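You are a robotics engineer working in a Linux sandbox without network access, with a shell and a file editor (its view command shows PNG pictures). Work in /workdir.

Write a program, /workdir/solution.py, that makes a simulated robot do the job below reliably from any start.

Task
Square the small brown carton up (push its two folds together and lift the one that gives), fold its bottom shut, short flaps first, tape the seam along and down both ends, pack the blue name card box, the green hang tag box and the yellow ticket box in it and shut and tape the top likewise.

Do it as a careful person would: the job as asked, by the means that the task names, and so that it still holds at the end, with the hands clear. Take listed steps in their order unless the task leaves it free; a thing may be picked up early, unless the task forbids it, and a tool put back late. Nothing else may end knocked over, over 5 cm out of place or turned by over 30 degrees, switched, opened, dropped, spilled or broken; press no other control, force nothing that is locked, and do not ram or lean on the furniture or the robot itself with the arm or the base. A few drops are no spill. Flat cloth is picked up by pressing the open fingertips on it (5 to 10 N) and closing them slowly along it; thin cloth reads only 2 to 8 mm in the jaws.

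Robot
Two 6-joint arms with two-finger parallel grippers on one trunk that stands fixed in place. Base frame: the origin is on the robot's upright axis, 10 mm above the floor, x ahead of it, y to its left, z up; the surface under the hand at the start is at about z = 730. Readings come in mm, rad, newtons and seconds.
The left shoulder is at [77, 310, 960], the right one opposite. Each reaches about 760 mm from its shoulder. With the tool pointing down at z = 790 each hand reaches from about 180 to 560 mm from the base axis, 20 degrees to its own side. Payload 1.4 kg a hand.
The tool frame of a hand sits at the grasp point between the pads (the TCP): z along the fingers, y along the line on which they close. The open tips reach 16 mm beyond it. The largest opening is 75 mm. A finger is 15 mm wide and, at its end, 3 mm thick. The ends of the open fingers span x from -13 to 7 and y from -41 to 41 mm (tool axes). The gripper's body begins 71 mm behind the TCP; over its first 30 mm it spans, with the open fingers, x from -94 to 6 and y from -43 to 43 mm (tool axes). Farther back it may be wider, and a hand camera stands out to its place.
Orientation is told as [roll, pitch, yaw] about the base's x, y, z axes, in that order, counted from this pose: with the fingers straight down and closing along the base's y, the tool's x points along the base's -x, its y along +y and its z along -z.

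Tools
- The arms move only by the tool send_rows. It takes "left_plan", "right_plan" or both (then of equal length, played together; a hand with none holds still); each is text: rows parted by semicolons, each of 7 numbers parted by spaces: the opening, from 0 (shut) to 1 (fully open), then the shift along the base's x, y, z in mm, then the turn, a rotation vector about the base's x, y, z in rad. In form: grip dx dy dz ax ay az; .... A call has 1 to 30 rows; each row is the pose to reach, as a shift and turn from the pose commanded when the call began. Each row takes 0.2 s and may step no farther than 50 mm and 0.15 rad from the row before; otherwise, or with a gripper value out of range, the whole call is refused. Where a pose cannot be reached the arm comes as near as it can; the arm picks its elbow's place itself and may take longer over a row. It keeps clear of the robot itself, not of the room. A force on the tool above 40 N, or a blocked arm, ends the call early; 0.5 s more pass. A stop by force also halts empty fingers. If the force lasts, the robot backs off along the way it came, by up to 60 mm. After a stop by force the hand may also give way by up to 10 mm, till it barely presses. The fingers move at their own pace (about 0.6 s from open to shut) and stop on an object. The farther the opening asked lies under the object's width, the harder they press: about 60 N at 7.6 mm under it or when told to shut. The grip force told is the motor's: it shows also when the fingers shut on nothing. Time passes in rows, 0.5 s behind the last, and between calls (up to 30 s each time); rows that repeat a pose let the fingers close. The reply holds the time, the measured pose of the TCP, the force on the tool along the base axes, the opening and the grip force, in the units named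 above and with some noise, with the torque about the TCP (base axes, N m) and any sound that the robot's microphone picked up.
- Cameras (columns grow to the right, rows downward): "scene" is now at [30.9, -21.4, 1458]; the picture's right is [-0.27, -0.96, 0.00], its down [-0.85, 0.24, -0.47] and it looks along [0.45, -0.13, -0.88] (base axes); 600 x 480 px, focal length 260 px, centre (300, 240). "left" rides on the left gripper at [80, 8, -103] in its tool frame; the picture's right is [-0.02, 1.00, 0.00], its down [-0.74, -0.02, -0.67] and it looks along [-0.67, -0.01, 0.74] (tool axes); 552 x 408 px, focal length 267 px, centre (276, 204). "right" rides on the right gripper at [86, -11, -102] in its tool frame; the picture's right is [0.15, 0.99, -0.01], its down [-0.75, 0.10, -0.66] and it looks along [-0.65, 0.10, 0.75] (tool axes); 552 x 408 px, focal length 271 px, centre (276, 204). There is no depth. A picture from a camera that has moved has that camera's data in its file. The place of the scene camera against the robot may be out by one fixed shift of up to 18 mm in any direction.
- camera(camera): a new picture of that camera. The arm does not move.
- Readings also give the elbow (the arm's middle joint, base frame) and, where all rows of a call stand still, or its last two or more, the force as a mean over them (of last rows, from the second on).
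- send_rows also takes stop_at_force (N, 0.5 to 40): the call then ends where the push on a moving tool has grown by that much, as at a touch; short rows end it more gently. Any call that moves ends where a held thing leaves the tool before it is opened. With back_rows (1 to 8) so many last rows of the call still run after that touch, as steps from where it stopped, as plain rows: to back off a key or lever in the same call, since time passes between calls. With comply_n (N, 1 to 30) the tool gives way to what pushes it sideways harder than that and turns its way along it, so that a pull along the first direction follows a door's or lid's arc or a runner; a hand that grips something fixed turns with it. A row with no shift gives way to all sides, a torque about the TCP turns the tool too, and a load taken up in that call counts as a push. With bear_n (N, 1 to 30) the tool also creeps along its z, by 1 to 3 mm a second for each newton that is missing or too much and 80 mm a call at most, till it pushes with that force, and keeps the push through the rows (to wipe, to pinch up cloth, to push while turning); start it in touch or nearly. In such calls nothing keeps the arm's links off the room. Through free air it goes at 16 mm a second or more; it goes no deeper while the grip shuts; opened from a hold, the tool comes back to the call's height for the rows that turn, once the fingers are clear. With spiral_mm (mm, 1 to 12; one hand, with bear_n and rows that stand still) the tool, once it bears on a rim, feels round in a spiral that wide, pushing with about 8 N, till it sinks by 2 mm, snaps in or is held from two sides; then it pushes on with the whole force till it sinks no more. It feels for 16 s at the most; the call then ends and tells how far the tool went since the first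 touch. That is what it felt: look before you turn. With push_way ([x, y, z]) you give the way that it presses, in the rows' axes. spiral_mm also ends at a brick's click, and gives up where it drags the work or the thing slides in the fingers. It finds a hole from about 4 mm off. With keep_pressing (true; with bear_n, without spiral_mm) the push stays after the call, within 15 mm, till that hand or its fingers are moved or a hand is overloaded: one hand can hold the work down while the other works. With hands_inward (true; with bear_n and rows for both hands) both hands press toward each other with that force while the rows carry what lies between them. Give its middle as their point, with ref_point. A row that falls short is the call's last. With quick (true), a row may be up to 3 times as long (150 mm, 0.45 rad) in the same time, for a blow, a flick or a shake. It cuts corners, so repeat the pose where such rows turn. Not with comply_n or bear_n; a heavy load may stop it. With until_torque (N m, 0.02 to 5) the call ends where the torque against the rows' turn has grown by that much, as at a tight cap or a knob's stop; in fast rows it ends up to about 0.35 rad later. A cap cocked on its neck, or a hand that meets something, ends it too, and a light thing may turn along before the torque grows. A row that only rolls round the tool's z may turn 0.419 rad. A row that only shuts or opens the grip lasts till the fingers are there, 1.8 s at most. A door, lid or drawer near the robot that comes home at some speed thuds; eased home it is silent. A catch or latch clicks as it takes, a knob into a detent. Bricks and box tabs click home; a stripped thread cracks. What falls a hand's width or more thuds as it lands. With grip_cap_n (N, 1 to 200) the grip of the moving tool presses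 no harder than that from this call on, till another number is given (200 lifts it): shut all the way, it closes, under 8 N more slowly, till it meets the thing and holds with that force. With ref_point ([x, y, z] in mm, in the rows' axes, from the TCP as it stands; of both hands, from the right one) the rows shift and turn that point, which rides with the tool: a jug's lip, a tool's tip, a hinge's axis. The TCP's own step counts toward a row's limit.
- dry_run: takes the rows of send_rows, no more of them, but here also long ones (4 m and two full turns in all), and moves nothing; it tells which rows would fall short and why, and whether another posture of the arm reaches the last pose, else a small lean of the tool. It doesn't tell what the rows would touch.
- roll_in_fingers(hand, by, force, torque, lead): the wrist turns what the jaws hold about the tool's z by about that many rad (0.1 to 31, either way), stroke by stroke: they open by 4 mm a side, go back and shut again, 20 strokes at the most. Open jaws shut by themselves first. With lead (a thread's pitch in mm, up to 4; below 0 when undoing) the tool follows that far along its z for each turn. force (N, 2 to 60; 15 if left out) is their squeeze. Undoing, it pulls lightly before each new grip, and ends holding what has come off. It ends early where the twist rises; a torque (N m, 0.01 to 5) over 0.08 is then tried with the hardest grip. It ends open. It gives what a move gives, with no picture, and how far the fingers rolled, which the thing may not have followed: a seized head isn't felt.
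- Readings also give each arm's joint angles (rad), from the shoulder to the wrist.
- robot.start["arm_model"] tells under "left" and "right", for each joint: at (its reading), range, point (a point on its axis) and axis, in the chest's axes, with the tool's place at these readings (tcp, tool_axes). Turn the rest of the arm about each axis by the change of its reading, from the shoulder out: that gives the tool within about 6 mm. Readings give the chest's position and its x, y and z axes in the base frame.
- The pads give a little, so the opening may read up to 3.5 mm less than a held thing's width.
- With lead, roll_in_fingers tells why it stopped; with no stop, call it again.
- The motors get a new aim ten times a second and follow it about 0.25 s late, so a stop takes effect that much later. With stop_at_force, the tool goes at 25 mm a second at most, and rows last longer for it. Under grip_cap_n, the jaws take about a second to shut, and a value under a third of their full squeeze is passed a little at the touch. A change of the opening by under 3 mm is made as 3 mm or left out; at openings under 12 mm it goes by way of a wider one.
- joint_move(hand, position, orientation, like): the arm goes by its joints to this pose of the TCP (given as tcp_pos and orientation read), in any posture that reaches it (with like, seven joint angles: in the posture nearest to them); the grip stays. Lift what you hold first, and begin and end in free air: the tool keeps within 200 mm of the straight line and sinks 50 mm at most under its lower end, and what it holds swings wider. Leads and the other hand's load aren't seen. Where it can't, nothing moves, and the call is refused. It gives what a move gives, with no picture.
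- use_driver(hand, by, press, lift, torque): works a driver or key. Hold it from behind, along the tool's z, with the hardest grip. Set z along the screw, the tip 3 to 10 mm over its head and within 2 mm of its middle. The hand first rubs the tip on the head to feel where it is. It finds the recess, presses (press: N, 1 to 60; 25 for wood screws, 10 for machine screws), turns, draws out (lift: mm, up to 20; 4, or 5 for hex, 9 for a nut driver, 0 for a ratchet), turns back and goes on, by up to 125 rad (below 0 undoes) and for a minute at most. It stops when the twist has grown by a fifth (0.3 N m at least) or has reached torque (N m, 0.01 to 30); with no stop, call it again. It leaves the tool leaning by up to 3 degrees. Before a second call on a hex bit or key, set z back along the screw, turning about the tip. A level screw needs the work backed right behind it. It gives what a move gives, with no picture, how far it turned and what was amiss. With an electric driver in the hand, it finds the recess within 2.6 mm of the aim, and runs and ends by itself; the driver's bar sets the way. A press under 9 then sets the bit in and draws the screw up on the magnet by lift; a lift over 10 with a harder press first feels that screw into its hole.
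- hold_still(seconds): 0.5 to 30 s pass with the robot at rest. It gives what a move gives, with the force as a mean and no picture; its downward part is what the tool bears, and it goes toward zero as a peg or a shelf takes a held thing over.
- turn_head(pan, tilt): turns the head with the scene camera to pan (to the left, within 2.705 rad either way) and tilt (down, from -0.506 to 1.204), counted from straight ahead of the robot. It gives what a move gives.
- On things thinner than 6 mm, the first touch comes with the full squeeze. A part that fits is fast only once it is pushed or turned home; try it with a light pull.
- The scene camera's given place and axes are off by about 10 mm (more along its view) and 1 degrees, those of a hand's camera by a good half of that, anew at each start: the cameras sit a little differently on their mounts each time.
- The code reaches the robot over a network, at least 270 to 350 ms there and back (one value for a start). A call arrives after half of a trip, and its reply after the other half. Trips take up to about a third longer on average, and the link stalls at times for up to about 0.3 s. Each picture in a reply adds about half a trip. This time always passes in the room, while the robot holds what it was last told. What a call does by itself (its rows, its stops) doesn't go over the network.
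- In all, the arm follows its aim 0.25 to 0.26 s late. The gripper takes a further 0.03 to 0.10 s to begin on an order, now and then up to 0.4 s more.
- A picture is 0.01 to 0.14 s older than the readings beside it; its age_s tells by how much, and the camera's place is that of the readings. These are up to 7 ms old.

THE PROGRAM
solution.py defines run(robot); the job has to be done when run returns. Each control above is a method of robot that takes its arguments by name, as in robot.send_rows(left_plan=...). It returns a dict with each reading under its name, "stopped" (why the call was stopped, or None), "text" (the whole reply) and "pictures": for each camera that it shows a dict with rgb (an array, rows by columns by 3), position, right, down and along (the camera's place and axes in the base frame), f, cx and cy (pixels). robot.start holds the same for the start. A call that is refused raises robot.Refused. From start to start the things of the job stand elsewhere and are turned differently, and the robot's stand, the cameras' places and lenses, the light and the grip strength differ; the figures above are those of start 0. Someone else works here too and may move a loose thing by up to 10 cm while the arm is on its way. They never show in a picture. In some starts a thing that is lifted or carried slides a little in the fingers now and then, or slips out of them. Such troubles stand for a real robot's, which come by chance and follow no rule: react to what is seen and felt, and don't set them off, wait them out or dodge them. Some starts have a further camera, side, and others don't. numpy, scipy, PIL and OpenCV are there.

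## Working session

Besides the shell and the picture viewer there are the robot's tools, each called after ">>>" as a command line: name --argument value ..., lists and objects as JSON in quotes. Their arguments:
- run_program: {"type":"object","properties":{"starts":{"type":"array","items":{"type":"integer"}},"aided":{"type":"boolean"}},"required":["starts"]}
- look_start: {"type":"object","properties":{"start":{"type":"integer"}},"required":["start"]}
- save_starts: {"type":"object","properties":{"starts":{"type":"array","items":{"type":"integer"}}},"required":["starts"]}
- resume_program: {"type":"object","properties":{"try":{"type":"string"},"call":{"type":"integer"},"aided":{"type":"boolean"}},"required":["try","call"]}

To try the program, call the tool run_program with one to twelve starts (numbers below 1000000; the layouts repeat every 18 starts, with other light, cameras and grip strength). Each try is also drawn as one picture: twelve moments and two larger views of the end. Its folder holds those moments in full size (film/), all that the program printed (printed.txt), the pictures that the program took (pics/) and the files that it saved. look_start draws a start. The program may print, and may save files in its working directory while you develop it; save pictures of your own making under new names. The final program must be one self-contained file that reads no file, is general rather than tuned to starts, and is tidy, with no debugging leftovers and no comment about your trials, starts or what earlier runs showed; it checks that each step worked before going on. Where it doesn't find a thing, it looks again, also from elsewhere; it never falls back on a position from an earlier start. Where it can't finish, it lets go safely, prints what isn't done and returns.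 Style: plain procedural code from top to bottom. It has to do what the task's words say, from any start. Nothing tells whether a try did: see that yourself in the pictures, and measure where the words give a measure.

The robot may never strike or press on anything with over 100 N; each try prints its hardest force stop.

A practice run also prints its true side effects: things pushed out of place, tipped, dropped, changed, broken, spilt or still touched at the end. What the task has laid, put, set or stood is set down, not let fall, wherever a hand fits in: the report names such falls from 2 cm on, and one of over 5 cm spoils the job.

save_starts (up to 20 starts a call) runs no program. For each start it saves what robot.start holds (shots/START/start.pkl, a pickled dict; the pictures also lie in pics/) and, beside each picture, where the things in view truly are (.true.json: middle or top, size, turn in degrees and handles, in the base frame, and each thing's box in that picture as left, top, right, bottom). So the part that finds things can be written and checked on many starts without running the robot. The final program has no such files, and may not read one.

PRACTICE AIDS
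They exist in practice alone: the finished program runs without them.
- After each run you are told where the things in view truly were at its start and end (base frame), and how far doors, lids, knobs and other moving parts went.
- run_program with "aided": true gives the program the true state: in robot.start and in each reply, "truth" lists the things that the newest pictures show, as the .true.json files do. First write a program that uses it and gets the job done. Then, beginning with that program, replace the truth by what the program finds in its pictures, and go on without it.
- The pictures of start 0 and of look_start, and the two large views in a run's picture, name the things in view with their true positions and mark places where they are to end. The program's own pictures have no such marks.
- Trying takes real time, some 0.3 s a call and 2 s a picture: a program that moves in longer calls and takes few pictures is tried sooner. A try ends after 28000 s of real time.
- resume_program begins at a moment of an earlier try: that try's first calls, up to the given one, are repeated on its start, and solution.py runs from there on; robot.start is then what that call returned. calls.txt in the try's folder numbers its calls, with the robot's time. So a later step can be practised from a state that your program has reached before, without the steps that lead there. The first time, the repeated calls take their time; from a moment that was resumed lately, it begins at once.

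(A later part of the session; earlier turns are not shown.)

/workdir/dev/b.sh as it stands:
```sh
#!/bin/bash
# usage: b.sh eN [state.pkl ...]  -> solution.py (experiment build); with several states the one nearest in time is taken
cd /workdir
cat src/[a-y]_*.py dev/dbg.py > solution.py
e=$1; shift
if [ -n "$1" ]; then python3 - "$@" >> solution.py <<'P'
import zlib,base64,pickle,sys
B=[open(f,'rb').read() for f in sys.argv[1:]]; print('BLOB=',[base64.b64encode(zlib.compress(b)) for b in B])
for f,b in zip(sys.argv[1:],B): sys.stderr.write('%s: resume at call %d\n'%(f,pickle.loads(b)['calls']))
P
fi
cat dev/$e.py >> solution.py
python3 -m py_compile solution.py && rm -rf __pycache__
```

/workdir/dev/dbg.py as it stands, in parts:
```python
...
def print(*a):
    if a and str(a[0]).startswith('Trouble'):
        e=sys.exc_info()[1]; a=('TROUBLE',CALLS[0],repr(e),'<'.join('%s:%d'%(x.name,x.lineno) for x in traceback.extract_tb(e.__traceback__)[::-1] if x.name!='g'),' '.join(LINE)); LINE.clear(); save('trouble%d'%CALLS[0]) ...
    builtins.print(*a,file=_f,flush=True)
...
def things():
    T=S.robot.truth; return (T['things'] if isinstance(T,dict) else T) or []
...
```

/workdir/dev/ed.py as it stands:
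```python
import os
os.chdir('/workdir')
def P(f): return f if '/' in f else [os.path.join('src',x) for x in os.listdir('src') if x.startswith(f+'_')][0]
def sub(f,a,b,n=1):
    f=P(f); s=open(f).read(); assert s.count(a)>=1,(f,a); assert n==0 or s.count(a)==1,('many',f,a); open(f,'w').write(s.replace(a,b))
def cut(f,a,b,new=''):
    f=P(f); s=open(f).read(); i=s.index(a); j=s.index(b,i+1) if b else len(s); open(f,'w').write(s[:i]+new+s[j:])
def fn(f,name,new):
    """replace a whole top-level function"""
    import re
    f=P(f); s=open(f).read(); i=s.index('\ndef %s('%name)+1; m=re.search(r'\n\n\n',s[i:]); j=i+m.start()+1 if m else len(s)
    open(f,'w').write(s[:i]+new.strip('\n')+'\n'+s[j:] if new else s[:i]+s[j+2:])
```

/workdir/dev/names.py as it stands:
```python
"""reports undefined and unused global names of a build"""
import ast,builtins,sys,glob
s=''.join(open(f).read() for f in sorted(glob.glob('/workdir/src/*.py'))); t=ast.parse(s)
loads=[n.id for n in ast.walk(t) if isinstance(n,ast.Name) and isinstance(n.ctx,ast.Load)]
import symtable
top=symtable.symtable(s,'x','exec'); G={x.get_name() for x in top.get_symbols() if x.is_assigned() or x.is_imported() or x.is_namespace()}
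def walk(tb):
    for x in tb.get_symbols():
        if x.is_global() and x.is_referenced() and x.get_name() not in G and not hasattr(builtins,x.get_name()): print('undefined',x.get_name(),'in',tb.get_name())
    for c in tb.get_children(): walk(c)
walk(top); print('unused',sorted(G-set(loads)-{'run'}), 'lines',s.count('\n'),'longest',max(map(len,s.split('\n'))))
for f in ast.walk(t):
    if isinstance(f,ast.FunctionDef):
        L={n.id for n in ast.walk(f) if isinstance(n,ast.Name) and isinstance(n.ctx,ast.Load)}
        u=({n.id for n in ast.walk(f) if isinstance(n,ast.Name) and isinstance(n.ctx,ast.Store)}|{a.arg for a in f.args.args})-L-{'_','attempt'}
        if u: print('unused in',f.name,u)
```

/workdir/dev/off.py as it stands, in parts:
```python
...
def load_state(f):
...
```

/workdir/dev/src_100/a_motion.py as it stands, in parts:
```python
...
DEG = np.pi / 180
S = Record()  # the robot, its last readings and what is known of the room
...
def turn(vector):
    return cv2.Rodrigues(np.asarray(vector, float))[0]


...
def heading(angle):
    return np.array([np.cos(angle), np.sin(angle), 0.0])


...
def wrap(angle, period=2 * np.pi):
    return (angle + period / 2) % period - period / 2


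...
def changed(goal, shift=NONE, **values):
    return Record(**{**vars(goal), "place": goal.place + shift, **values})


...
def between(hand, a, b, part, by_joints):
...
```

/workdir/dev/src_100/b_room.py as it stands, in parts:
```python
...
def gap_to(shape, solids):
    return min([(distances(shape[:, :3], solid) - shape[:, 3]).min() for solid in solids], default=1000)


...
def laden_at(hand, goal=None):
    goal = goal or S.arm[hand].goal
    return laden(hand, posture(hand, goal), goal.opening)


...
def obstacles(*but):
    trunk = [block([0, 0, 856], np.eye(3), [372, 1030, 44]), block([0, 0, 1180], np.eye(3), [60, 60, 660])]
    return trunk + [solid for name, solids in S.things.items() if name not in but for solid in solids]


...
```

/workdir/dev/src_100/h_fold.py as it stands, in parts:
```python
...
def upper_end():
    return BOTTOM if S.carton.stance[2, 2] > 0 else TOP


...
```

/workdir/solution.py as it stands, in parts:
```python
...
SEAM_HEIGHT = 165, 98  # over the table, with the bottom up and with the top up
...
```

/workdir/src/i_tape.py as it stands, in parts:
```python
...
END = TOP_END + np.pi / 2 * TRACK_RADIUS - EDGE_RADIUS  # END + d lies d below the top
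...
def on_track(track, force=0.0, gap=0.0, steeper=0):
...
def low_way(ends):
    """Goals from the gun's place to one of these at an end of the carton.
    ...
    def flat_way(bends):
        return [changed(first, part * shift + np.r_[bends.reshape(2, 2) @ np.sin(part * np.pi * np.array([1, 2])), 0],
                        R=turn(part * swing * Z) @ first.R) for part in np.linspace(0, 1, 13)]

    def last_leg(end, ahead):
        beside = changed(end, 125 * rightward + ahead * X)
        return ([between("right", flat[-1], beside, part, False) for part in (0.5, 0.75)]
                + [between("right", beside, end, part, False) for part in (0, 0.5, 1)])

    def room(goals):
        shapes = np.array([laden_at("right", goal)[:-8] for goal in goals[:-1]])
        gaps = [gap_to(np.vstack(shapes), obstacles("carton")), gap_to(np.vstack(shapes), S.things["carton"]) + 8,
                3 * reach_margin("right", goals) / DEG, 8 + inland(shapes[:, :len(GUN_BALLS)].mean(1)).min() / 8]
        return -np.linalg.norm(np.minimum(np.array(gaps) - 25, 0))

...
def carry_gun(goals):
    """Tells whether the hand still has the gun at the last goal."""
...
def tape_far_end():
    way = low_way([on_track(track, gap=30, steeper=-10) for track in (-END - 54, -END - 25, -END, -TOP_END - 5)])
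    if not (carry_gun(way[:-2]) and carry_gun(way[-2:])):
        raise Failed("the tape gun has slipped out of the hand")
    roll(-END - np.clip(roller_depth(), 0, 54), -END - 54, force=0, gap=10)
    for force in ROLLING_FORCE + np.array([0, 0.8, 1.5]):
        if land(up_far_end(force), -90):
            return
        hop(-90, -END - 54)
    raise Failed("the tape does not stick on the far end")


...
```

```bash
cd /workdir && python3 - <<'E'
exec(open('/workdir/dev/ed.py').read())
sub('i','''        return [changed(first, part * shift + np.r_[bends.reshape(2, 2) @ np.sin(part * np.pi * np.array([1, 2])), 0],
                        R=turn(part * swing * Z) @ first.R) for part in np.linspace(0, 1, 13)]
''','''        """Straight and turning evenly, but for bends to the side and a lag of the turn."""
        return [changed(first, part * shift + once * np.r_[bends[:2], 0] + twice * bends[2] * X,
                        R=turn((part + once * bends[3] / 250) * swing * Z) @ first.R)
                for part in np.linspace(0, 1, 17) for once, twice in [np.sin([part * np.pi, part * 2 * np.pi])]]
''')
E
time python3 dev/s36.py | sort | cut -c1-200 | sed -E 's/tab 58//g; s/len *[0-9]+ up +[0-9]+ //g; s/ x +[0-9]+//g; s/\|.*//' | grep -E "^L(0|17|6|4|9|13|12|10) "
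```

```text
L0  7  0 r 94 m 14 low 44.. 89 leaf  11 cart 12 left 59 trunk 31  
L10 14 0 r 54 m 12 low 21.. 56 leaf  37 cart 13 left 98 trunk139  
L10 7  0 r 54 m 13 low 44.. 89 leaf  39 cart 10 left 78 trunk141  
L12 14 2 r 93 m 19 low 43.. 87 leaf  32 cart 18 left 65 trunk 28  
L12 7  0 r 95 m 14 low 43.. 89 leaf  37 cart 11 left 58 trunk 25  
L13 7  0 r 95 m 14 low 41.. 90 leaf  26 cart 13 left 63 trunk 24  
L17 14 0 r 94 m 14 low 22.. 58 leaf -13 cart  9 left 88 trunk 20  
L17 7  0 r 94 m 13 low 44.. 90 leaf  20 cart  9 left 55 trunk 31  
L4  14 2 r 93 m 12 low 42.. 87 leaf  40 cart 21 left 68 trunk 26  
L4  7  0 r 98 m 12 low 42.. 90 leaf  32 cart 12 left 70 trunk 24  
L6  14 3 r 95 m  7 low 44..116 leaf  61 cart 21 left 62 trunk 26  
L6  7  1 r 86 m 11 low 42..118 leaf  21 cart 16 left 60 trunk 25  
L9  14 0 r 95 m 10 low 23.. 54 leaf  66 cart 13 left 71 trunk 55  
L9  7  0 r 99 m  8 low 42.. 90 leaf  88 cart 11 left 69 trunk 49  
real	1m20.512s
user	1m19.708s
sys	0m0.118s
```

```bash
cd /workdir && python3 - <<'E'
exec(open('/workdir/dev/off.py').read())
for a in ('095_start71/state_held14','100_start90/state_held7'):
    load_state('/workdir/runs/'+a+'.pkl'); way=-heading(wrap(S.carton.yaw,np.pi)); S.seam=Record(top=S.carton.place+(S.table+SEAM_HEIGHT[upper_end()]-1)*Z,way=way)
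    print(S.gun/[1,1,DEG,1],S.gun_home/[1,1,DEG,1])
    w=low_way([on_track(END-8,gap=50,steeper=20)])
    for g in w[:6]:
        sh=laden_at('right',g)[:-8]; print(g.place,sh[6],'%.0f'%gap_to(sh,S.things['leaflet']))
E
```

```text
[ 463.33 -582.62   37.52    0.  ] [ 475.94 -584.47   51.23    0.  ]
[ 432.45 -627.78  810.94] [ 599.51 -538.91  817.15   28.  ] 36
[ 422.22 -589.79  810.94] [ 523.09 -429.69  817.15   28.  ] 21
[ 414.08 -552.24  810.94] [ 423.9  -363.27  817.15   28.  ] 120
[ 409.76 -515.54  810.94] [ 329.17 -344.33  817.15   28.  ] 129
[ 410.39 -480.07  810.94] [ 261.57 -363.2   817.15   28.  ] 72
[ 416.28 -446.17  810.94] [ 232.23 -402.19  817.15   28.  ] 34
[ 501.74 -565.79   31.35    0.  ] [ 541.4  -560.62   -6.76    0.  ]
[ 466.17 -607.36  806.36] [ 640.67 -533.35  810.05   28.  ] 96
[ 454.76 -584.71  806.36] [ 596.41 -458.77  810.05   28.  ] 33
[ 444.29 -562.    806.36] [ 538.49 -397.52  810.05   28.  ] 26
[ 435.6  -539.14  806.36] [ 473.15 -353.36  810.05   28.  ] 93
[ 429.26 -516.09  806.36] [ 407.22 -327.83  810.05   28.  ] 149
[ 425.52 -492.78  806.36] [ 347.13 -320.21  810.05   28.  ] 164
```

```bash
cd /workdir && python3 - <<'E'
exec(open('/workdir/dev/ed.py').read())
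sub('i','''        shapes = np.array([laden_at("right", goal)[:-8] for goal in goals[:-1]])
        gaps = [gap_to(np.vstack(shapes), obstacles("carton")), gap_to(np.vstack(shapes), S.things["carton"]) + 8,
''','''        shapes = np.array([laden_at("right", goal)[:-8] for goal in goals])
        swept = np.linspace(shapes[:-1], shapes[1:], 4, endpoint=False).reshape(-1, 4)
        gaps = [gap_to(swept, obstacles("carton")), gap_to(swept, S.things["carton"]) + 12,
''')
sub('i','np.linspace(0, 1, 17) for once','np.linspace(0, 1, 13) for once')
sub('i','''        return ([between("right", flat[-1], beside, part, False) for part in (0.5, 0.75)]
                + [between("right", beside, end, part, False) for part in (0, 0.5, 1)])
''','''        return [between("right", flat[-1], beside, part, False) for part in (0.25, 0.5, 0.75, 1)] + [end]
''')
sub('i','carry_gun(way[:-2]) and carry_gun(way[-2:])','carry_gun(way[:-1]) and carry_gun(way[-1:])')
E
time python3 dev/s36.py | sort | cut -c1-200 | sed -E 's/tab 58//g; s/len *[0-9]+ up +[0-9]+ //g; s/ x +[0-9]+//g; s/left *[0-9]+//g; s/r *[0-9]+ m/m/g;s/ +/ /g' | grep -E "^L(0|17|6|4|9|13|12|10|2|15) "
```

```text
L0 7 0 m 14 low 44.. 89 leaf 31 cart 12 trunk 34 | m 14 low 44..186 leaf 31 cart 29 trunk 34 
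L10 14 0 m 12 low 21.. 56 leaf 37 cart 13 trunk139 | m 12 low 44..118 leaf 193 cart 28 trunk 27 
L10 7 0 m 13 low 44.. 89 leaf 39 cart 10 trunk141 | m 13 low 44..186 leaf 169 cart 24 trunk 49 
L12 14 2 m 19 low 43.. 87 leaf 50 cart 16 trunk 28 | m 19 low 43..119 leaf 85 cart 38 trunk 28 
L12 7 0 m 14 low 43.. 89 leaf 37 cart 11 trunk 23 | m 19 low 43..185 leaf 93 cart 35 trunk 23 
L13 7 0 m 14 low 41.. 90 leaf 26 cart 13 trunk 24 | m 18 low 41..186 leaf 60 cart 31 trunk 24 
L15 14 0 m 13 low 22.. 54 leaf 118 cart 14 trunk 24 | m 13 low 42..119 leaf 135 cart 33 trunk 24 
L15 7 0 m 14 low 41.. 90 leaf 136 cart 7 trunk 34 | m 14 low 41..187 leaf 136 cart 34 trunk 34 
L17 14 0 m 17 low 22.. 58 leaf 7 cart 9 trunk 13 | m 17 low 45..118 leaf 7 cart 42 trunk 13 
L17 7 0 m 13 low 44.. 90 leaf 15 cart 9 trunk 17 | m 18 low 44..186 leaf 15 cart 35 trunk 17 
L2 14 3 m 14 low 43..118 leaf 26 cart 25 trunk178 | m 14 low 43..120 leaf 54 cart 35 trunk 65 
L2 7 2 m 14 low 40..154 leaf 32 cart 14 trunk145 | m 14 low 40..186 leaf 84 cart 35 trunk 61 
L4 14 2 m 12 low 42.. 87 leaf 40 cart 21 trunk 26 | m 12 low 42..119 leaf 68 cart 28 trunk 26 
L4 7 0 m 12 low 42.. 90 leaf 32 cart 12 trunk 24 | m 12 low 42..186 leaf 79 cart 31 trunk 24 
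L6 14 3 m 7 low 44..116 leaf 61 cart 21 trunk 24 | m 7 low 44..117 leaf 84 cart 25 trunk 24 
L6 7 2 m 11 low 42..153 leaf 50 cart 17 trunk 27 | m 12 low 42..185 leaf 99 cart 30 trunk 27 
L9 14 0 m 10 low 23.. 54 leaf 82 cart 13 trunk 55 | m 10 low 41..119 leaf 95 cart 40 trunk 50 
L9 7 0 m 9 low 42.. 90 leaf 88 cart 11 trunk 48 | m 9 low 42..187 leaf 94 cart 34 trunk 48 
real	1m28.601s
user	1m27.606s
sys	0m0.093s
```

```bash
cd /workdir && python3 dev/names.py; dev/b.sh full && wc solution.py
```

```text
unused [] lines 2516 longest 136
  2683  15765 126611 solution.py
```

>>> run_program --starts '[108,109,110,111,112,113,114,116,118,121,122,125]' --aided true

```text
start 108: the program ran to its end; ended at 1701 s after 691 calls; force stops 0; side effects: none; picture: runs/101_start108/film.png
truly, at the start (base frame, mm): small brown carton middle [400.0, -184.0, 732.0], turned -114.0 degrees; blue name card box middle [371.0, 41.0, 749.0], turned -133.0 degrees; small brown carton inside top [364.0, -168.0, 804.0], turned -114.0 degrees; green hang tag box middle [456.0, 264.0, 749.0], turned -3.0 degrees; yellow ticket box middle [503.0, 59.0, 749.0], turned 29.0 degrees; small brown carton left bottom flap middle [345.0, -116.0, 738.0], turned to 0.0 degrees (shut 90.0, open 0.0); small brown carton left wall middle [416.0, -147.0, 738.0], turned to 2.0 degrees (shut 90.0, open 0.0); small brown carton front bottom flap middle [326.0, -151.0, 732.0], turned to 0.0 degrees (shut 90.0, open 0.0); small brown carton left top flap middle [487.0, -178.0, 738.0], turned to 0.0 degrees (shut 90.0, open 0.0); small brown carton front top flap middle [475.0, -216.0, 732.0], turned to 0.0 degrees (shut 90.0, open 0.0); small brown carton back bottom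 flap middle [270.0, -280.0, 741.0], turned to 0.0 degrees (shut 90.0, open 0.0); small brown carton back wall middle [345.0, -312.0, 741.0], turned to 178.0 degrees (shut 90.0, open 0.0); small brown carton back top flap middle [419.0, -345.0, 741.0], turned to 0.0 degrees (shut 90.0, open 0.0); leaflet middle [718.0, -192.0, 863.0], turned -102.0 degrees
truly, at the end (base frame, mm): small brown carton middle [444.0, 118.0, 777.0], turned -10.0 degrees; red tape gun middle [550.0, -561.0, 759.0], turned -6.0 degrees
truly, parts that move: small brown carton left bottom flap turns from 90 (shut) to 0 (open) degrees: 0 at the start, 0 to 157 on the way, 89.7 at the end; small brown carton left wall turns from 90 (shut) to 0 (open) degrees: 2 at the start, 2 to 135 on the way, 90.7 at the end; small brown carton front bottom flap turns from 90 (shut) to 0 (open) degrees: 0 at the start, -7.3 to 90.3 on the way, 90.2 at the end; small brown carton left top flap turns from 90 (shut) to 0 (open) degrees: 0 at the start, -2 to 128.7 on the way, 90.7 at the end; small brown carton front top flap turns from 90 (shut) to 0 (open) degrees: 0 at the start, -1.9 to 90.4 on the way, 90.2 at the end; small brown carton back bottom flap turns from 90 (shut) to 0 (open) degrees: 0 at the start, -6.9 to 90.4 on the way, 90.2 at the end; small brown carton back wall turns from 90 (shut) to 0 (open) degrees: 178 at the start, 45 to 178 on the way, 89.3 at the end; small brown carton back top flap turns from 90 (shut) to 0 (open) degrees: 0 at the start, -2.1 to 90.4 on the way, 90.4 at the end

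start 109: the program ran to its end; ended at 1337 s after 592 calls; force stops 1, the hardest at 40 N; side effects: small carton back top is still touched; picture: runs/101_start109/film.png
truly, at the start (base frame, mm): small brown carton middle [417.0, -110.0, 733.0], turned -74.0 degrees; blue name card box middle [674.0, 186.0, 747.0], turned -142.0 degrees; small brown carton inside top [379.0, -122.0, 805.0], turned -74.0 degrees; green hang tag box middle [417.0, 88.0, 747.0], turned -115.0 degrees; yellow ticket box middle [682.0, 11.0, 747.0], turned 146.0 degrees; small brown carton front bottom flap middle [339.0, -134.0, 733.0], turned to 0.0 degrees (shut 90.0, open 0.0); small brown carton left bottom flap middle [331.0, -94.0, 740.0], turned to 0.0 degrees (shut 90.0, open 0.0); small brown carton left wall middle [405.0, -72.0, 740.0], turned to 2.0 degrees (shut 90.0, open 0.0); small brown carton back bottom flap middle [378.0, -268.0, 742.0], turned to 0.0 degrees (shut 90.0, open 0.0); small brown carton back wall middle [456.0, -245.0, 742.0], turned to 178.0 degrees (shut 90.0, open 0.0); small brown carton front top flap middle [495.0, -87.0, 733.0], turned to 0.0 degrees (shut 90.0, open 0.0); small brown carton left top flap middle [480.0, -50.0, 740.0], turned to 0.0 degrees (shut 90.0, open 0.0); small brown carton back top flap middle [534.0, -222.0, 742.0], turned to 0.0 degrees (shut 90.0, open 0.0)
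truly, at the end (base frame, mm): small brown carton middle [295.0, 116.0, 843.0], turned 14.0 degrees; blue name card box middle [513.0, 238.0, 747.0], turned 172.0 degrees; green hang tag box middle [373.0, 299.0, 747.0], turned -33.0 degrees; yellow ticket box middle [580.0, 334.0, 747.0], turned -176.0 degrees; small brown carton back wall middle [283.0, 259.0, 842.0], turned to 92.7 degrees (shut 90.0, open 0.0); small brown carton left wall middle [263.0, 181.0, 951.0], turned to 87.3 degrees (shut 90.0, open 0.0); small brown carton back top flap middle [204.0, 251.0, 823.0], turned to 1.2 degrees (shut 90.0, open 0.0); small brown carton back bottom flap middle [330.0, 227.0, 852.0], turned to 90.0 degrees (shut 90.0, open 0.0); small brown carton left top flap middle [188.0, 174.0, 933.0], turned to 0.0 degrees (shut 90.0, open 0.0); small brown carton front bottom flap middle [336.0, 155.0, 856.0], turned to 90.0 degrees (shut 90.0, open 0.0); small brown carton right wall middle [315.0, 194.0, 734.0], turned to 87.3 degrees (shut 90.0, open 0.0); red tape gun middle [555.0, -512.0, 761.0], turned 40.0 degrees; small brown carton front top flap middle [216.0, 109.0, 824.0], turned to 0.4 degrees (shut 90.0, open 0.0); small brown carton right top flap middle [240.0, 187.0, 716.0], turned to 0.1 degrees (shut 90.0, open 0.0)
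truly, parts that move: small brown carton front bottom flap turns from 90 (shut) to 0 (open) degrees: 0 at the start, -2.5 to 90.4 on the way, 90 at the end; small brown carton left bottom flap turns from 90 (shut) to 0 (open) degrees: 0 at the start, 0 to 156.6 on the way, 89.7 at the end; small brown carton left wall turns from 90 (shut) to 0 (open) degrees: 2 at the start, 2 to 135 on the way, 87.3 at the end; small brown carton back bottom flap turns from 90 (shut) to 0 (open) degrees: 0 at the start, -2.7 to 90.4 on the way, 90 at the end; small brown carton back wall turns from 90 (shut) to 0 (open) degrees: 178 at the start, 45 to 178 on the way, 92.7 at the end; small brown carton front top flap turns from 90 (shut) to 0 (open) degrees: 0 at the start, -2 to 2.1 on the way, 0.4 at the end; small brown carton left top flap turns from 90 (shut) to 0 (open) degrees: 0 at the start, 0 to 0 on the way, 0 at the end; small brown carton back top flap turns from 90 (shut) to 0 (open) degrees: 0 at the start, -0.8 to 6.9 on the way, 1.2 at the end

start 110: the program ran to its end; ended at 1663 s after 667 calls; force stops 0; side effects: none; picture: runs/101_start110/film.png
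truly, at the start (base frame, mm): small brown carton middle [357.0, -120.0, 735.0], turned -75.0 degrees; blue name card box middle [359.0, 54.0, 750.0], turned -6.0 degrees; small brown carton inside top [319.0, -131.0, 807.0], turned -75.0 degrees; green hang tag box middle [301.0, 190.0, 750.0], turned 82.0 degrees; yellow ticket box middle [467.0, 122.0, 750.0], turned 165.0 degrees; small brown carton left bottom flap middle [272.0, -102.0, 742.0], turned to 0.0 degrees (shut 90.0, open 0.0); small brown carton left wall middle [347.0, -82.0, 742.0], turned to 2.0 degrees (shut 90.0, open 0.0); small brown carton front bottom flap middle [279.0, -142.0, 735.0], turned to 0.0 degrees (shut 90.0, open 0.0); small brown carton left top flap middle [421.0, -61.0, 742.0], turned to 0.0 degrees (shut 90.0, open 0.0); small brown carton front top flap middle [436.0, -99.0, 735.0], turned to 0.0 degrees (shut 90.0, open 0.0); small brown carton back bottom flap middle [316.0, -277.0, 744.0], turned to 0.0 degrees (shut 90.0, open 0.0); small brown carton back wall middle [394.0, -255.0, 744.0], turned to 178.0 degrees (shut 90.0, open 0.0); small brown carton back top flap middle [473.0, -234.0, 744.0], turned to 0.0 degrees (shut 90.0, open 0.0); leaflet middle [680.0, -180.0, 866.0], turned -84.0 degrees
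truly, at the end (base frame, mm): small brown carton middle [429.0, 170.0, 781.0], turned -6.0 degrees; red tape gun middle [479.0, -522.0, 763.0], turned -41.0 degrees; small brown carton front top flap middle [425.0, 135.0, 827.0], turned to 90.2 degrees (shut 90.0, open 0.0); small brown carton left top flap middle [348.0, 107.0, 822.0], turned to 90.5 degrees (shut 90.0, open 0.0)
truly, parts that move: small brown carton left bottom flap turns from 90 (shut) to 0 (open) degrees: 0 at the start, 0 to 158.7 on the way, 89.7 at the end; small brown carton left wall turns from 90 (shut) to 0 (open) degrees: 2 at the start, 2 to 135 on the way, 88.4 at the end; small brown carton front bottom flap turns from 90 (shut) to 0 (open) degrees: 0 at the start, -2.7 to 90.4 on the way, 90 at the end; small brown carton left top flap turns from 90 (shut) to 0 (open) degrees: 0 at the start, -1.9 to 154.8 on the way, 90.5 at the end; small brown carton front top flap turns from 90 (shut) to 0 (open) degrees: 0 at the start, -2.3 to 90.3 on the way, 90.2 at the end; small brown carton back bottom flap turns from 90 (shut) to 0 (open) degrees: 0 at the start, -3.1 to 90.4 on the way, 90.2 at the end; small brown carton back wall turns from 90 (shut) to 0 (open) degrees: 178 at the start, 45 to 178 on the way, 91.6 at the end; small brown carton back top flap turns from 90 (shut) to 0 (open) degrees: 0 at the start, -2.3 to 90.4 on the way, 90.4 at the end

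start 111: the program ran to its end; ended at 1734 s after 710 calls; force stops 0; side effects: none; picture: runs/101_start111/film.png
truly, at the start (base frame, mm): small brown carton middle [438.0, -61.0, 740.0], turned 18.0 degrees; blue name card box middle [524.0, 152.0, 756.0], turned 93.0 degrees; small brown carton inside top [450.0, -98.0, 812.0], turned 18.0 degrees; green hang tag box middle [353.0, 124.0, 756.0], turned 104.0 degrees; yellow ticket box middle [678.0, 163.0, 756.0], turned -123.0 degrees; small brown carton left wall middle [400.0, -73.0, 747.0], turned to 2.0 degrees (shut 90.0, open 0.0); small brown carton left bottom flap middle [423.0, -147.0, 747.0], turned to 0.0 degrees (shut 90.0, open 0.0); small brown carton left top flap middle [376.0, 1.0, 747.0], turned to 0.0 degrees (shut 90.0, open 0.0); small brown carton front bottom flap middle [463.0, -138.0, 740.0], turned to 0.0 degrees (shut 90.0, open 0.0); small brown carton front top flap middle [413.0, 17.0, 740.0], turned to 0.0 degrees (shut 90.0, open 0.0); small brown carton back top flap middle [546.0, 60.0, 749.0], turned to 0.0 degrees (shut 90.0, open 0.0); small brown carton back wall middle [571.0, -18.0, 749.0], turned to 178.0 degrees (shut 90.0, open 0.0); small brown carton back bottom flap middle [596.0, -95.0, 749.0], turned to 0.0 degrees (shut 90.0, open 0.0)
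truly, at the end (base frame, mm): small brown carton middle [453.0, 115.0, 786.0], turned -7.0 degrees; red tape gun middle [575.0, -464.0, 767.0], turned -23.0 degrees
truly, parts that move: small brown carton left wall turns from 90 (shut) to 0 (open) degrees: 2 at the start, 2 to 135 on the way, 88.3 at the end; small brown carton left bottom flap turns from 90 (shut) to 0 (open) degrees: 0 at the start, 0 to 157 on the way, 89.8 at the end; small brown carton left top flap turns from 90 (shut) to 0 (open) degrees: 0 at the start, -2 to 154.9 on the way, 90.1 at the end; small brown carton front bottom flap turns from 90 (shut) to 0 (open) degrees: 0 at the start, -3.7 to 90.3 on the way, 90 at the end; small brown carton front top flap turns from 90 (shut) to 0 (open) degrees: 0 at the start, 0 to 90.4 on the way, 90.3 at the end; small brown carton back top flap turns from 90 (shut) to 0 (open) degrees: 0 at the start, -2.2 to 90.3 on the way, 90.3 at the end; small brown carton back wall turns from 90 (shut) to 0 (open) degrees: 178 at the start, 45 to 178 on the way, 91.7 at the end; small brown carton back bottom flap turns from 90 (shut) to 0 (open) degrees: 0 at the start, -3.7 to 90.4 on the way, 90 at the end

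start 112: the program ran to its end; ended at 1740 s after 698 calls; force stops 0; side effects: none; picture: runs/101_start112/film.png
truly, at the start (base frame, mm): small brown carton middle [332.0, -135.0, 739.0], turned -93.0 degrees; blue name card box middle [216.0, 116.0, 753.0], turned -56.0 degrees; small brown carton inside top [293.0, -133.0, 810.0], turned -93.0 degrees; green hang tag box middle [467.0, 127.0, 753.0], turned -155.0 degrees; yellow ticket box middle [349.0, 198.0, 753.0], turned 151.0 degrees; small brown carton left wall middle [334.0, -95.0, 745.0], turned to 2.0 degrees (shut 90.0, open 0.0); small brown carton left bottom flap middle [257.0, -91.0, 745.0], turned to 0.0 degrees (shut 90.0, open 0.0); small brown carton front bottom flap middle [251.0, -131.0, 739.0], turned to 0.0 degrees (shut 90.0, open 0.0); small brown carton left top flap middle [412.0, -100.0, 745.0], turned to 0.0 degrees (shut 90.0, open 0.0); small brown carton front top flap middle [413.0, -140.0, 739.0], turned to 0.0 degrees (shut 90.0, open 0.0); small brown carton back wall middle [324.0, -275.0, 747.0], turned to 178.0 degrees (shut 90.0, open 0.0); small brown carton back bottom flap middle [243.0, -270.0, 747.0], turned to 0.0 degrees (shut 90.0, open 0.0); small brown carton back top flap middle [405.0, -280.0, 747.0], turned to 0.0 degrees (shut 90.0, open 0.0); leaflet middle [698.0, -227.0, 870.0], turned -92.0 degrees
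truly, at the end (base frame, mm): small brown carton middle [445.0, 151.0, 784.0], turned -11.0 degrees; red tape gun middle [332.0, -543.0, 766.0], turned 7.0 degrees; small brown carton left top flap middle [359.0, 96.0, 826.0], turned to 90.0 degrees (shut 90.0, open 0.0)
truly, parts that move: small brown carton left wall turns from 90 (shut) to 0 (open) degrees: 2 at the start, 2 to 135 on the way, 87.8 at the end; small brown carton left bottom flap turns from 90 (shut) to 0 (open) degrees: 0 at the start, -0.2 to 159.2 on the way, 89.8 at the end; small brown carton front bottom flap turns from 90 (shut) to 0 (open) degrees: 0 at the start, -3.9 to 90.3 on the way, 90 at the end; small brown carton left top flap turns from 90 (shut) to 0 (open) degrees: 0 at the start, -1.9 to 155.1 on the way, 90 at the end; small brown carton front top flap turns from 90 (shut) to 0 (open) degrees: 0 at the start, -0.9 to 90.4 on the way, 90.4 at the end; small brown carton back wall turns from 90 (shut) to 0 (open) degrees: 178 at the start, 45 to 178 on the way, 92.2 at the end; small brown carton back bottom flap turns from 90 (shut) to 0 (open) degrees: 0 at the start, -3.9 to 90.4 on the way, 90 at the end; small brown carton back top flap turns from 90 (shut) to 0 (open) degrees: 0 at the start, -1.8 to 90.4 on the way, 90.3 at the end

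start 113: the program ran to its end; ended at 1637 s after 642 calls; force stops 0; side effects: none; picture: runs/101_start113/film.png
truly, at the start (base frame, mm): small brown carton middle [422.0, -135.0, 738.0], turned -49.0 degrees; blue name card box middle [534.0, 209.0, 753.0], turned 8.0 degrees; small brown carton inside top [392.0, -161.0, 810.0], turned -49.0 degrees; green hang tag box middle [350.0, 74.0, 753.0], turned -4.0 degrees; yellow ticket box middle [378.0, 202.0, 753.0], turned 178.0 degrees; small brown carton left bottom flap middle [337.0, -155.0, 744.0], turned to 0.0 degrees (shut 90.0, open 0.0); small brown carton left wall middle [396.0, -105.0, 744.0], turned to 2.0 degrees (shut 90.0, open 0.0); small brown carton front bottom flap middle [360.0, -188.0, 738.0], turned to 0.0 degrees (shut 90.0, open 0.0); small brown carton left top flap middle [454.0, -54.0, 744.0], turned to 0.0 degrees (shut 90.0, open 0.0); small brown carton front top flap middle [483.0, -82.0, 738.0], turned to 0.0 degrees (shut 90.0, open 0.0); small brown carton back bottom flap middle [451.0, -294.0, 747.0], turned to 0.0 degrees (shut 90.0, open 0.0); small brown carton back wall middle [513.0, -241.0, 747.0], turned to 178.0 degrees (shut 90.0, open 0.0); small brown carton back top flap middle [575.0, -188.0, 747.0], turned to 0.0 degrees (shut 90.0, open 0.0)
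truly, at the end (base frame, mm): small brown carton middle [441.0, 116.0, 784.0], turned -8.0 degrees; red tape gun middle [462.0, -505.0, 765.0], turned -39.0 degrees
truly, parts that move: small brown carton left bottom flap turns from 90 (shut) to 0 (open) degrees: 0 at the start, 0 to 159.6 on the way, 89.8 at the end; small brown carton left wall turns from 90 (shut) to 0 (open) degrees: 2 at the start, 2 to 135 on the way, 87.2 at the end; small brown carton front bottom flap turns from 90 (shut) to 0 (open) degrees: 0 at the start, -5 to 90.3 on the way, 90 at the end; small brown carton left top flap turns from 90 (shut) to 0 (open) degrees: 0 at the start, -1.9 to 155.2 on the way, 90.1 at the end; small brown carton front top flap turns from 90 (shut) to 0 (open) degrees: 0 at the start, -2.2 to 90.4 on the way, 90.4 at the end; small brown carton back bottom flap turns from 90 (shut) to 0 (open) degrees: 0 at the start, -4.1 to 90.4 on the way, 90 at the end; small brown carton back wall turns from 90 (shut) to 0 (open) degrees: 178 at the start, 45 to 178 on the way, 92.8 at the end; small brown carton back top flap turns from 90 (shut) to 0 (open) degrees: 0 at the start, -1.7 to 90.3 on the way, 90.3 at the end

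start 114: the program ran to its end; ended at 2226 s after 960 calls; force stops 0; side effects: none; picture: runs/101_start114/film.png
truly, at the start (base frame, mm): small brown carton middle [353.0, -149.0, 744.0], turned -83.0 degrees; blue name card box middle [452.0, 46.0, 760.0], turned -81.0 degrees; small brown carton inside top [314.0, -153.0, 816.0], turned -83.0 degrees; green hang tag box middle [290.0, 114.0, 760.0], turned 148.0 degrees; yellow ticket box middle [610.0, 116.0, 760.0], turned 1.0 degrees; small brown carton left bottom flap middle [271.0, -118.0, 750.0], turned to 0.0 degrees (shut 90.0, open 0.0); small brown carton front bottom flap middle [272.0, -159.0, 744.0], turned to 0.0 degrees (shut 90.0, open 0.0); small brown carton left wall middle [348.0, -109.0, 750.0], turned to 2.0 degrees (shut 90.0, open 0.0); small brown carton back bottom flap middle [290.0, -298.0, 753.0], turned to 0.0 degrees (shut 90.0, open 0.0); small brown carton back wall middle [371.0, -287.0, 753.0], turned to 178.0 degrees (shut 90.0, open 0.0); small brown carton left top flap middle [425.0, -99.0, 750.0], turned to 0.0 degrees (shut 90.0, open 0.0); small brown carton front top flap middle [434.0, -138.0, 744.0], turned to 0.0 degrees (shut 90.0, open 0.0); small brown carton back top flap middle [451.0, -277.0, 753.0], turned to 0.0 degrees (shut 90.0, open 0.0)
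truly, at the end (base frame, mm): small brown carton middle [444.0, 169.0, 790.0], turned -7.0 degrees; red tape gun middle [352.0, -604.0, 771.0], turned 70.0 degrees; small brown carton left top flap middle [361.0, 107.0, 831.0], turned to 90.8 degrees (shut 90.0, open 0.0); small brown carton front top flap middle [439.0, 133.0, 835.0], turned to 90.2 degrees (shut 90.0, open 0.0)
truly, parts that move: small brown carton left bottom flap turns from 90 (shut) to 0 (open) degrees: 0 at the start, 0 to 158.7 on the way, 89.7 at the end; small brown carton front bottom flap turns from 90 (shut) to 0 (open) degrees: 0 at the start, -3.2 to 90.4 on the way, 90 at the end; small brown carton left wall turns from 90 (shut) to 0 (open) degrees: 2 at the start, 2 to 135 on the way, 88.7 at the end; small brown carton back bottom flap turns from 90 (shut) to 0 (open) degrees: 0 at the start, -3.4 to 90.4 on the way, 90 at the end; small brown carton back wall turns from 90 (shut) to 0 (open) degrees: 178 at the start, 45 to 178 on the way, 91.3 at the end; small brown carton left top flap turns from 90 (shut) to 0 (open) degrees: 0 at the start, -2 to 155.7 on the way, 90.8 at the end; small brown carton front top flap turns from 90 (shut) to 0 (open) degrees: 0 at the start, -2.5 to 90.3 on the way, 90.2 at the end; small brown carton back top flap turns from 90 (shut) to 0 (open) degrees: 0 at the start, -2.3 to 90.4 on the way, 90.4 at the end

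start 116: the program ran to its end; ended at 429 s after 165 calls; force stops 0; side effects: none; picture: runs/101_start116/film.png
truly, at the start (base frame, mm): small brown carton middle [371.0, -106.0, 740.0], turned -82.0 degrees; blue name card box middle [249.0, 232.0, 756.0], turned -115.0 degrees; small brown carton inside top [332.0, -112.0, 811.0], turned -82.0 degrees; green hang tag box middle [436.0, 98.0, 756.0], turned 95.0 degrees; yellow ticket box middle [439.0, 277.0, 756.0], turned 11.0 degrees; small brown carton left bottom flap middle [288.0, -77.0, 746.0], turned to 0.0 degrees (shut 90.0, open 0.0); small brown carton front bottom flap middle [290.0, -118.0, 740.0], turned to 0.0 degrees (shut 90.0, open 0.0); small brown carton left wall middle [365.0, -66.0, 746.0], turned to 2.0 degrees (shut 90.0, open 0.0); small brown carton left top flap middle [442.0, -55.0, 746.0], turned to 0.0 degrees (shut 90.0, open 0.0); small brown carton front top flap middle [451.0, -94.0, 740.0], turned to 0.0 degrees (shut 90.0, open 0.0); small brown carton back bottom flap middle [310.0, -256.0, 749.0], turned to 0.0 degrees (shut 90.0, open 0.0); small brown carton back wall middle [391.0, -244.0, 749.0], turned to 178.0 degrees (shut 90.0, open 0.0); small brown carton back top flap middle [471.0, -233.0, 749.0], turned to 0.0 degrees (shut 90.0, open 0.0); leaflet middle [681.0, -78.0, 871.0], turned -79.0 degrees
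truly, at the end (base frame, mm): small brown carton middle [345.0, 17.0, 854.0], turned -90.0 degrees; blue name card box middle [319.0, 354.0, 756.0], turned -167.0 degrees; small brown carton inside top [416.0, 17.0, 894.0], turned -90.0 degrees; green hang tag box middle [589.0, 221.0, 756.0], turned 171.0 degrees; yellow ticket box middle [439.0, 277.0, 756.0], turned 11.0 degrees; red tape gun middle [467.0, -507.0, 767.0], turned 16.0 degrees; small brown carton left bottom flap middle [417.0, 118.0, 932.0], turned to 0.0 degrees (shut 90.0, open 0.0); small brown carton right bottom flap middle [415.0, -105.0, 932.0], turned to -0.0 degrees (shut 90.0, open 0.0); small brown carton left wall middle [417.0, 118.0, 854.0], turned to 81.6 degrees (shut 90.0, open 0.0)
truly, parts that move: small brown carton left bottom flap turns from 90 (shut) to 0 (open) degrees: 0 at the start, 0 to 0 on the way, 0 at the end; small brown carton front bottom flap turns from 90 (shut) to 0 (open) degrees: 0 at the start, 0 to 0.1 on the way, 0.1 at the end; small brown carton left wall turns from 90 (shut) to 0 (open) degrees: 2 at the start, 2 to 135 on the way, 81.6 at the end; small brown carton left top flap turns from 90 (shut) to 0 (open) degrees: 0 at the start, 0 to 0 on the way, 0 at the end; small brown carton front top flap turns from 90 (shut) to 0 (open) degrees: 0 at the start, 0 to 2.3 on the way, 1.7 at the end; small brown carton back bottom flap turns from 90 (shut) to 0 (open) degrees: 0 at the start, -0.6 to 8.1 on the way, 0.7 at the end; small brown carton back wall turns from 90 (shut) to 0 (open) degrees: 178 at the start, 45 to 178 on the way, 98.4 at the end; small brown carton back top flap turns from 90 (shut) to 0 (open) degrees: 0 at the start, 0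 to 0.7 on the way, 0.7 at the end

start 118: the program ran to its end; ended at 1855 s after 701 calls; force stops 0; side effects: none; picture: runs/101_start118/film.png
truly, at the start (base frame, mm): blue name card box middle [427.0, 174.0, 753.0], turned -113.0 degrees; small brown carton inside top [425.0, -19.0, 808.0], turned 164.0 degrees; green hang tag box middle [230.0, 212.0, 753.0], turned 32.0 degrees; yellow ticket box middle [344.0, 302.0, 753.0], turned -26.0 degrees; small brown carton back wall middle [280.0, -19.0, 745.0], turned to 178.0 degrees (shut 90.0, open 0.0); small brown carton back top flap middle [258.0, -98.0, 745.0], turned to 0.0 degrees (shut 90.0, open 0.0); small brown carton back bottom flap middle [302.0, 59.0, 745.0], turned to 0.0 degrees (shut 90.0, open 0.0); small brown carton front top flap middle [393.0, -135.0, 737.0], turned to 0.0 degrees (shut 90.0, open 0.0); small brown carton left wall middle [453.0, -68.0, 743.0], turned to 2.0 degrees (shut 90.0, open 0.0); small brown carton left top flap middle [433.0, -142.0, 743.0], turned to 0.0 degrees (shut 90.0, open 0.0); small brown carton front bottom flap middle [437.0, 21.0, 737.0], turned to 0.0 degrees (shut 90.0, open 0.0); small brown carton left bottom flap middle [474.0, 7.0, 743.0], turned to 0.0 degrees (shut 90.0, open 0.0); leaflet middle [693.0, 11.0, 868.0], turned -83.0 degrees
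truly, at the end (base frame, mm): small brown carton middle [435.0, -22.0, 782.0], turned -27.0 degrees; red tape gun middle [452.0, -450.0, 764.0], turned -59.0 degrees; small brown carton back wall middle [372.0, -151.0, 782.0], turned to 90.8 degrees (shut 90.0, open 0.0); small brown carton back top flap middle [388.0, -119.0, 828.0], turned to 90.3 degrees (shut 90.0, open 0.0)
truly, parts that move: small brown carton back wall turns from 90 (shut) to 0 (open) degrees: 178 at the start, 45 to 178 on the way, 90.8 at the end; small brown carton back top flap turns from 90 (shut) to 0 (open) degrees: 0 at the start, -1.5 to 90.4 on the way, 90.3 at the end; small brown carton back bottom flap turns from 90 (shut) to 0 (open) degrees: 0 at the start, -3 to 90.4 on the way, 90 at the end; small brown carton front top flap turns from 90 (shut) to 0 (open) degrees: 0 at the start, -2.1 to 90.4 on the way, 90.4 at the end; small brown carton left wall turns from 90 (shut) to 0 (open) degrees: 2 at the start, 2 to 135 on the way, 89.2 at the end; small brown carton left top flap turns from 90 (shut) to 0 (open) degrees: 0 at the start, -2.7 to 155.5 on the way, 90.8 at the end; small brown carton front bottom flap turns from 90 (shut) to 0 (open) degrees: 0 at the start, -3 to 90.4 on the way, 90 at the end; small brown carton left bottom flap turns from 90 (shut) to 0 (open) degrees: 0 at the start, 0 to 158.4 on the way, 89.8 at the end

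start 121: the program ran to its end; ended at 1905 s after 677 calls; force stops 0; side effects: none; picture: runs/101_start121/film.png
truly, at the start (base frame, mm): small brown carton middle [268.0, -211.0, 742.0], turned -65.0 degrees; blue name card box middle [500.0, -56.0, 756.0], turned -17.0 degrees; small brown carton inside top [232.0, -228.0, 814.0], turned -65.0 degrees; green hang tag box middle [214.0, 105.0, 756.0], turned -149.0 degrees; yellow ticket box middle [347.0, 18.0, 756.0], turned -123.0 degrees; small brown carton back wall middle [328.0, -338.0, 751.0], turned to 178.0 degrees (shut 90.0, open 0.0); small brown carton back top flap middle [401.0, -303.0, 751.0], turned to 0.0 degrees (shut 90.0, open 0.0); small brown carton back bottom flap middle [254.0, -372.0, 751.0], turned to 0.0 degrees (shut 90.0, open 0.0); small brown carton front top flap middle [342.0, -177.0, 742.0], turned to 0.0 degrees (shut 90.0, open 0.0); small brown carton front bottom flap middle [194.0, -246.0, 742.0], turned to 0.0 degrees (shut 90.0, open 0.0); small brown carton left wall middle [251.0, -175.0, 749.0], turned to 2.0 degrees (shut 90.0, open 0.0); small brown carton left top flap middle [321.0, -142.0, 749.0], turned to 0.0 degrees (shut 90.0, open 0.0); small brown carton left bottom flap middle [181.0, -208.0, 749.0], turned to 0.0 degrees (shut 90.0, open 0.0); red tape gun middle [385.0, -640.0, 770.0], turned 32.0 degrees; leaflet middle [696.0, -351.0, 873.0], turned -93.0 degrees
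truly, at the end (base frame, mm): small brown carton middle [459.0, 103.0, 788.0], turned -8.0 degrees; yellow ticket box middle [448.0, 24.0, 795.0], turned 82.0 degrees; small brown carton left top flap middle [377.0, 43.0, 831.0], turned to 88.6 degrees (shut 90.0, open 0.0); small brown carton left wall middle [341.0, 46.0, 788.0], turned to 87.6 degrees (shut 90.0, open 0.0); small brown carton front top flap middle [455.0, 75.0, 855.0], turned to 52.5 degrees (shut 90.0, open 0.0); small brown carton back top flap middle [449.0, -12.0, 856.0], turned to 52.2 degrees (shut 90.0, open 0.0); small brown carton back wall middle [445.0, -40.0, 788.0], turned to 92.4 degrees (shut 90.0, open 0.0); small brown carton right top flap middle [527.0, 20.0, 831.0], turned to 88.6 degrees (shut 90.0, open 0.0); small brown carton right wall middle [563.0, 17.0, 788.0], turned to 87.6 degrees (shut 90.0, open 0.0); red tape gun middle [365.0, -357.0, 786.0], turned 168.0 degrees
truly, parts that move: small brown carton back wall turns from 90 (shut) to 0 (open) degrees: 178 at the start, 45 to 178 on the way, 92.4 at the end; small brown carton back top flap turns from 90 (shut) to 0 (open) degrees: 0 at the start, -2.4 to 90.3 on the way, 52.2 at the end; small brown carton back bottom flap turns from 90 (shut) to 0 (open) degrees: 0 at the start, -4 to 90.4 on the way, 90 at the end; small brown carton front top flap turns from 90 (shut) to 0 (open) degrees: 0 at the start, -1.3 to 90.3 on the way, 52.5 at the end; small brown carton front bottom flap turns from 90 (shut) to 0 (open) degrees: 0 at the start, -4.1 to 90.4 on the way, 90 at the end; small brown carton left wall turns from 90 (shut) to 0 (open) degrees: 2 at the start, 2 to 135 on the way, 87.6 at the end; small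 brown carton left top flap turns from 90 (shut) to 0 (open) degrees: 0 at the start, -1.8 to 154.8 on the way, 88.6 at the end; small brown carton left bottom flap turns from 90 (shut) to 0 (open) degrees: 0 at the start, 0 to 158.5 on the way, 89.7 at the end

start 122: the program ran to its end; ended at 1742 s after 693 calls; force stops 0; side effects: none; picture: runs/101_start122/film.png
truly, at the start (base frame, mm): blue name card box middle [530.0, -48.0, 767.0], turned 75.0 degrees; small brown carton inside top [495.0, -238.0, 822.0], turned -115.0 degrees; green hang tag box middle [654.0, 31.0, 767.0], turned -136.0 degrees; yellow ticket box middle [401.0, 11.0, 767.0], turned 100.0 degrees; small brown carton back bottom flap middle [399.0, -348.0, 759.0], turned to 0.0 degrees (shut 90.0, open 0.0); small brown carton front bottom flap middle [458.0, -220.0, 750.0], turned to 0.0 degrees (shut 90.0, open 0.0); small brown carton left bottom flap middle [478.0, -186.0, 756.0], turned to 0.0 degrees (shut 90.0, open 0.0); small brown carton back wall middle [473.0, -381.0, 759.0], turned to 178.0 degrees (shut 90.0, open 0.0); small brown carton left wall middle [548.0, -218.0, 756.0], turned to 2.0 degrees (shut 90.0, open 0.0); small brown carton back top flap middle [547.0, -415.0, 759.0], turned to 0.0 degrees (shut 90.0, open 0.0); small brown carton front top flap middle [605.0, -288.0, 750.0], turned to 0.0 degrees (shut 90.0, open 0.0); small brown carton left top flap middle [619.0, -250.0, 756.0], turned to 0.0 degrees (shut 90.0, open 0.0)
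truly, at the end (base frame, mm): small brown carton middle [444.0, 112.0, 796.0], turned -5.0 degrees
truly, parts that move: small brown carton back bottom flap turns from 90 (shut) to 0 (open) degrees: 0 at the start, -4.3 to 90.4 on the way, 90 at the end; small brown carton front bottom flap turns from 90 (shut) to 0 (open) degrees: 0 at the start, -4.2 to 90.3 on the way, 90 at the end; small brown carton left bottom flap turns from 90 (shut) to 0 (open) degrees: 0 at the start, 0 to 159.5 on the way, 89.7 at the end; small brown carton back wall turns from 90 (shut) to 0 (open) degrees: 178 at the start, 45 to 178 on the way, 92 at the end; small brown carton left wall turns from 90 (shut) to 0 (open) degrees: 2 at the start, 2 to 135 on the way, 88 at the end; small brown carton back top flap turns from 90 (shut) to 0 (open) degrees: 0 at the start, -2.3 to 90.3 on the way, 90.3 at the end; small brown carton front top flap turns from 90 (shut) to 0 (open) degrees: 0 at the start, -0.6 to 90.4 on the way, 90.4 at the end; small brown carton left top flap turns from 90 (shut) to 0 (open) degrees: 0 at the start, -1.7 to 155.8 on the way, 90 at the end

start 125: the program ran to its end; ended at 1821 s after 702 calls; force stops 0; side effects: none; picture: runs/101_start125/film.png
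truly, at the start (base frame, mm): small brown carton middle [407.0, -169.0, 738.0], turned -98.0 degrees; blue name card box middle [386.0, 140.0, 753.0], turned 155.0 degrees; small brown carton inside top [368.0, -164.0, 810.0], turned -98.0 degrees; green hang tag box middle [501.0, 28.0, 753.0], turned -119.0 degrees; yellow ticket box middle [602.0, 83.0, 753.0], turned 127.0 degrees; small brown carton left bottom flap middle [336.0, -118.0, 744.0], turned to 0.0 degrees (shut 90.0, open 0.0); small brown carton front bottom flap middle [326.0, -157.0, 738.0], turned to 0.0 degrees (shut 90.0, open 0.0); small brown carton left wall middle [413.0, -130.0, 744.0], turned to 2.0 degrees (shut 90.0, open 0.0); small brown carton back bottom flap middle [306.0, -296.0, 747.0], turned to 0.0 degrees (shut 90.0, open 0.0); small brown carton back wall middle [386.0, -308.0, 747.0], turned to 178.0 degrees (shut 90.0, open 0.0); small brown carton left top flap middle [489.0, -141.0, 744.0], turned to 0.0 degrees (shut 90.0, open 0.0); small brown carton front top flap middle [487.0, -181.0, 738.0], turned to 0.0 degrees (shut 90.0, open 0.0); small brown carton back top flap middle [467.0, -320.0, 747.0], turned to 0.0 degrees (shut 90.0, open 0.0)
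truly, at the end (base frame, mm): small brown carton middle [427.0, 111.0, 783.0], turned -7.0 degrees; red tape gun middle [470.0, -588.0, 765.0], turned 42.0 degrees
truly, parts that move: small brown carton left bottom flap turns from 90 (shut) to 0 (open) degrees: 0 at the start, 0 to 158.7 on the way, 89.7 at the end; small brown carton front bottom flap turns from 90 (shut) to 0 (open) degrees: 0 at the start, -5 to 90.3 on the way, 90 at the end; small brown carton left wall turns from 90 (shut) to 0 (open) degrees: 2 at the start, 2 to 135 on the way, 88 at the end; small brown carton back bottom flap turns from 90 (shut) to 0 (open) degrees: 0 at the start, -4.3 to 90.4 on the way, 90.2 at the end; small brown carton back wall turns from 90 (shut) to 0 (open) degrees: 178 at the start, 45 to 178 on the way, 92 at the end; small brown carton left top flap turns from 90 (shut) to 0 (open) degrees: 0 at the start, -2 to 156.4 on the way, 90.1 at the end; small brown carton front top flap turns from 90 (shut) to 0 (open) degrees: 0 at the start, -1 to 90.4 on the way, 90.4 at the end; small brown carton back top flap turns from 90 (shut) to 0 (open) degrees: 0 at the start, -2.2 to 90.4 on the way, 90.3 at the end
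```

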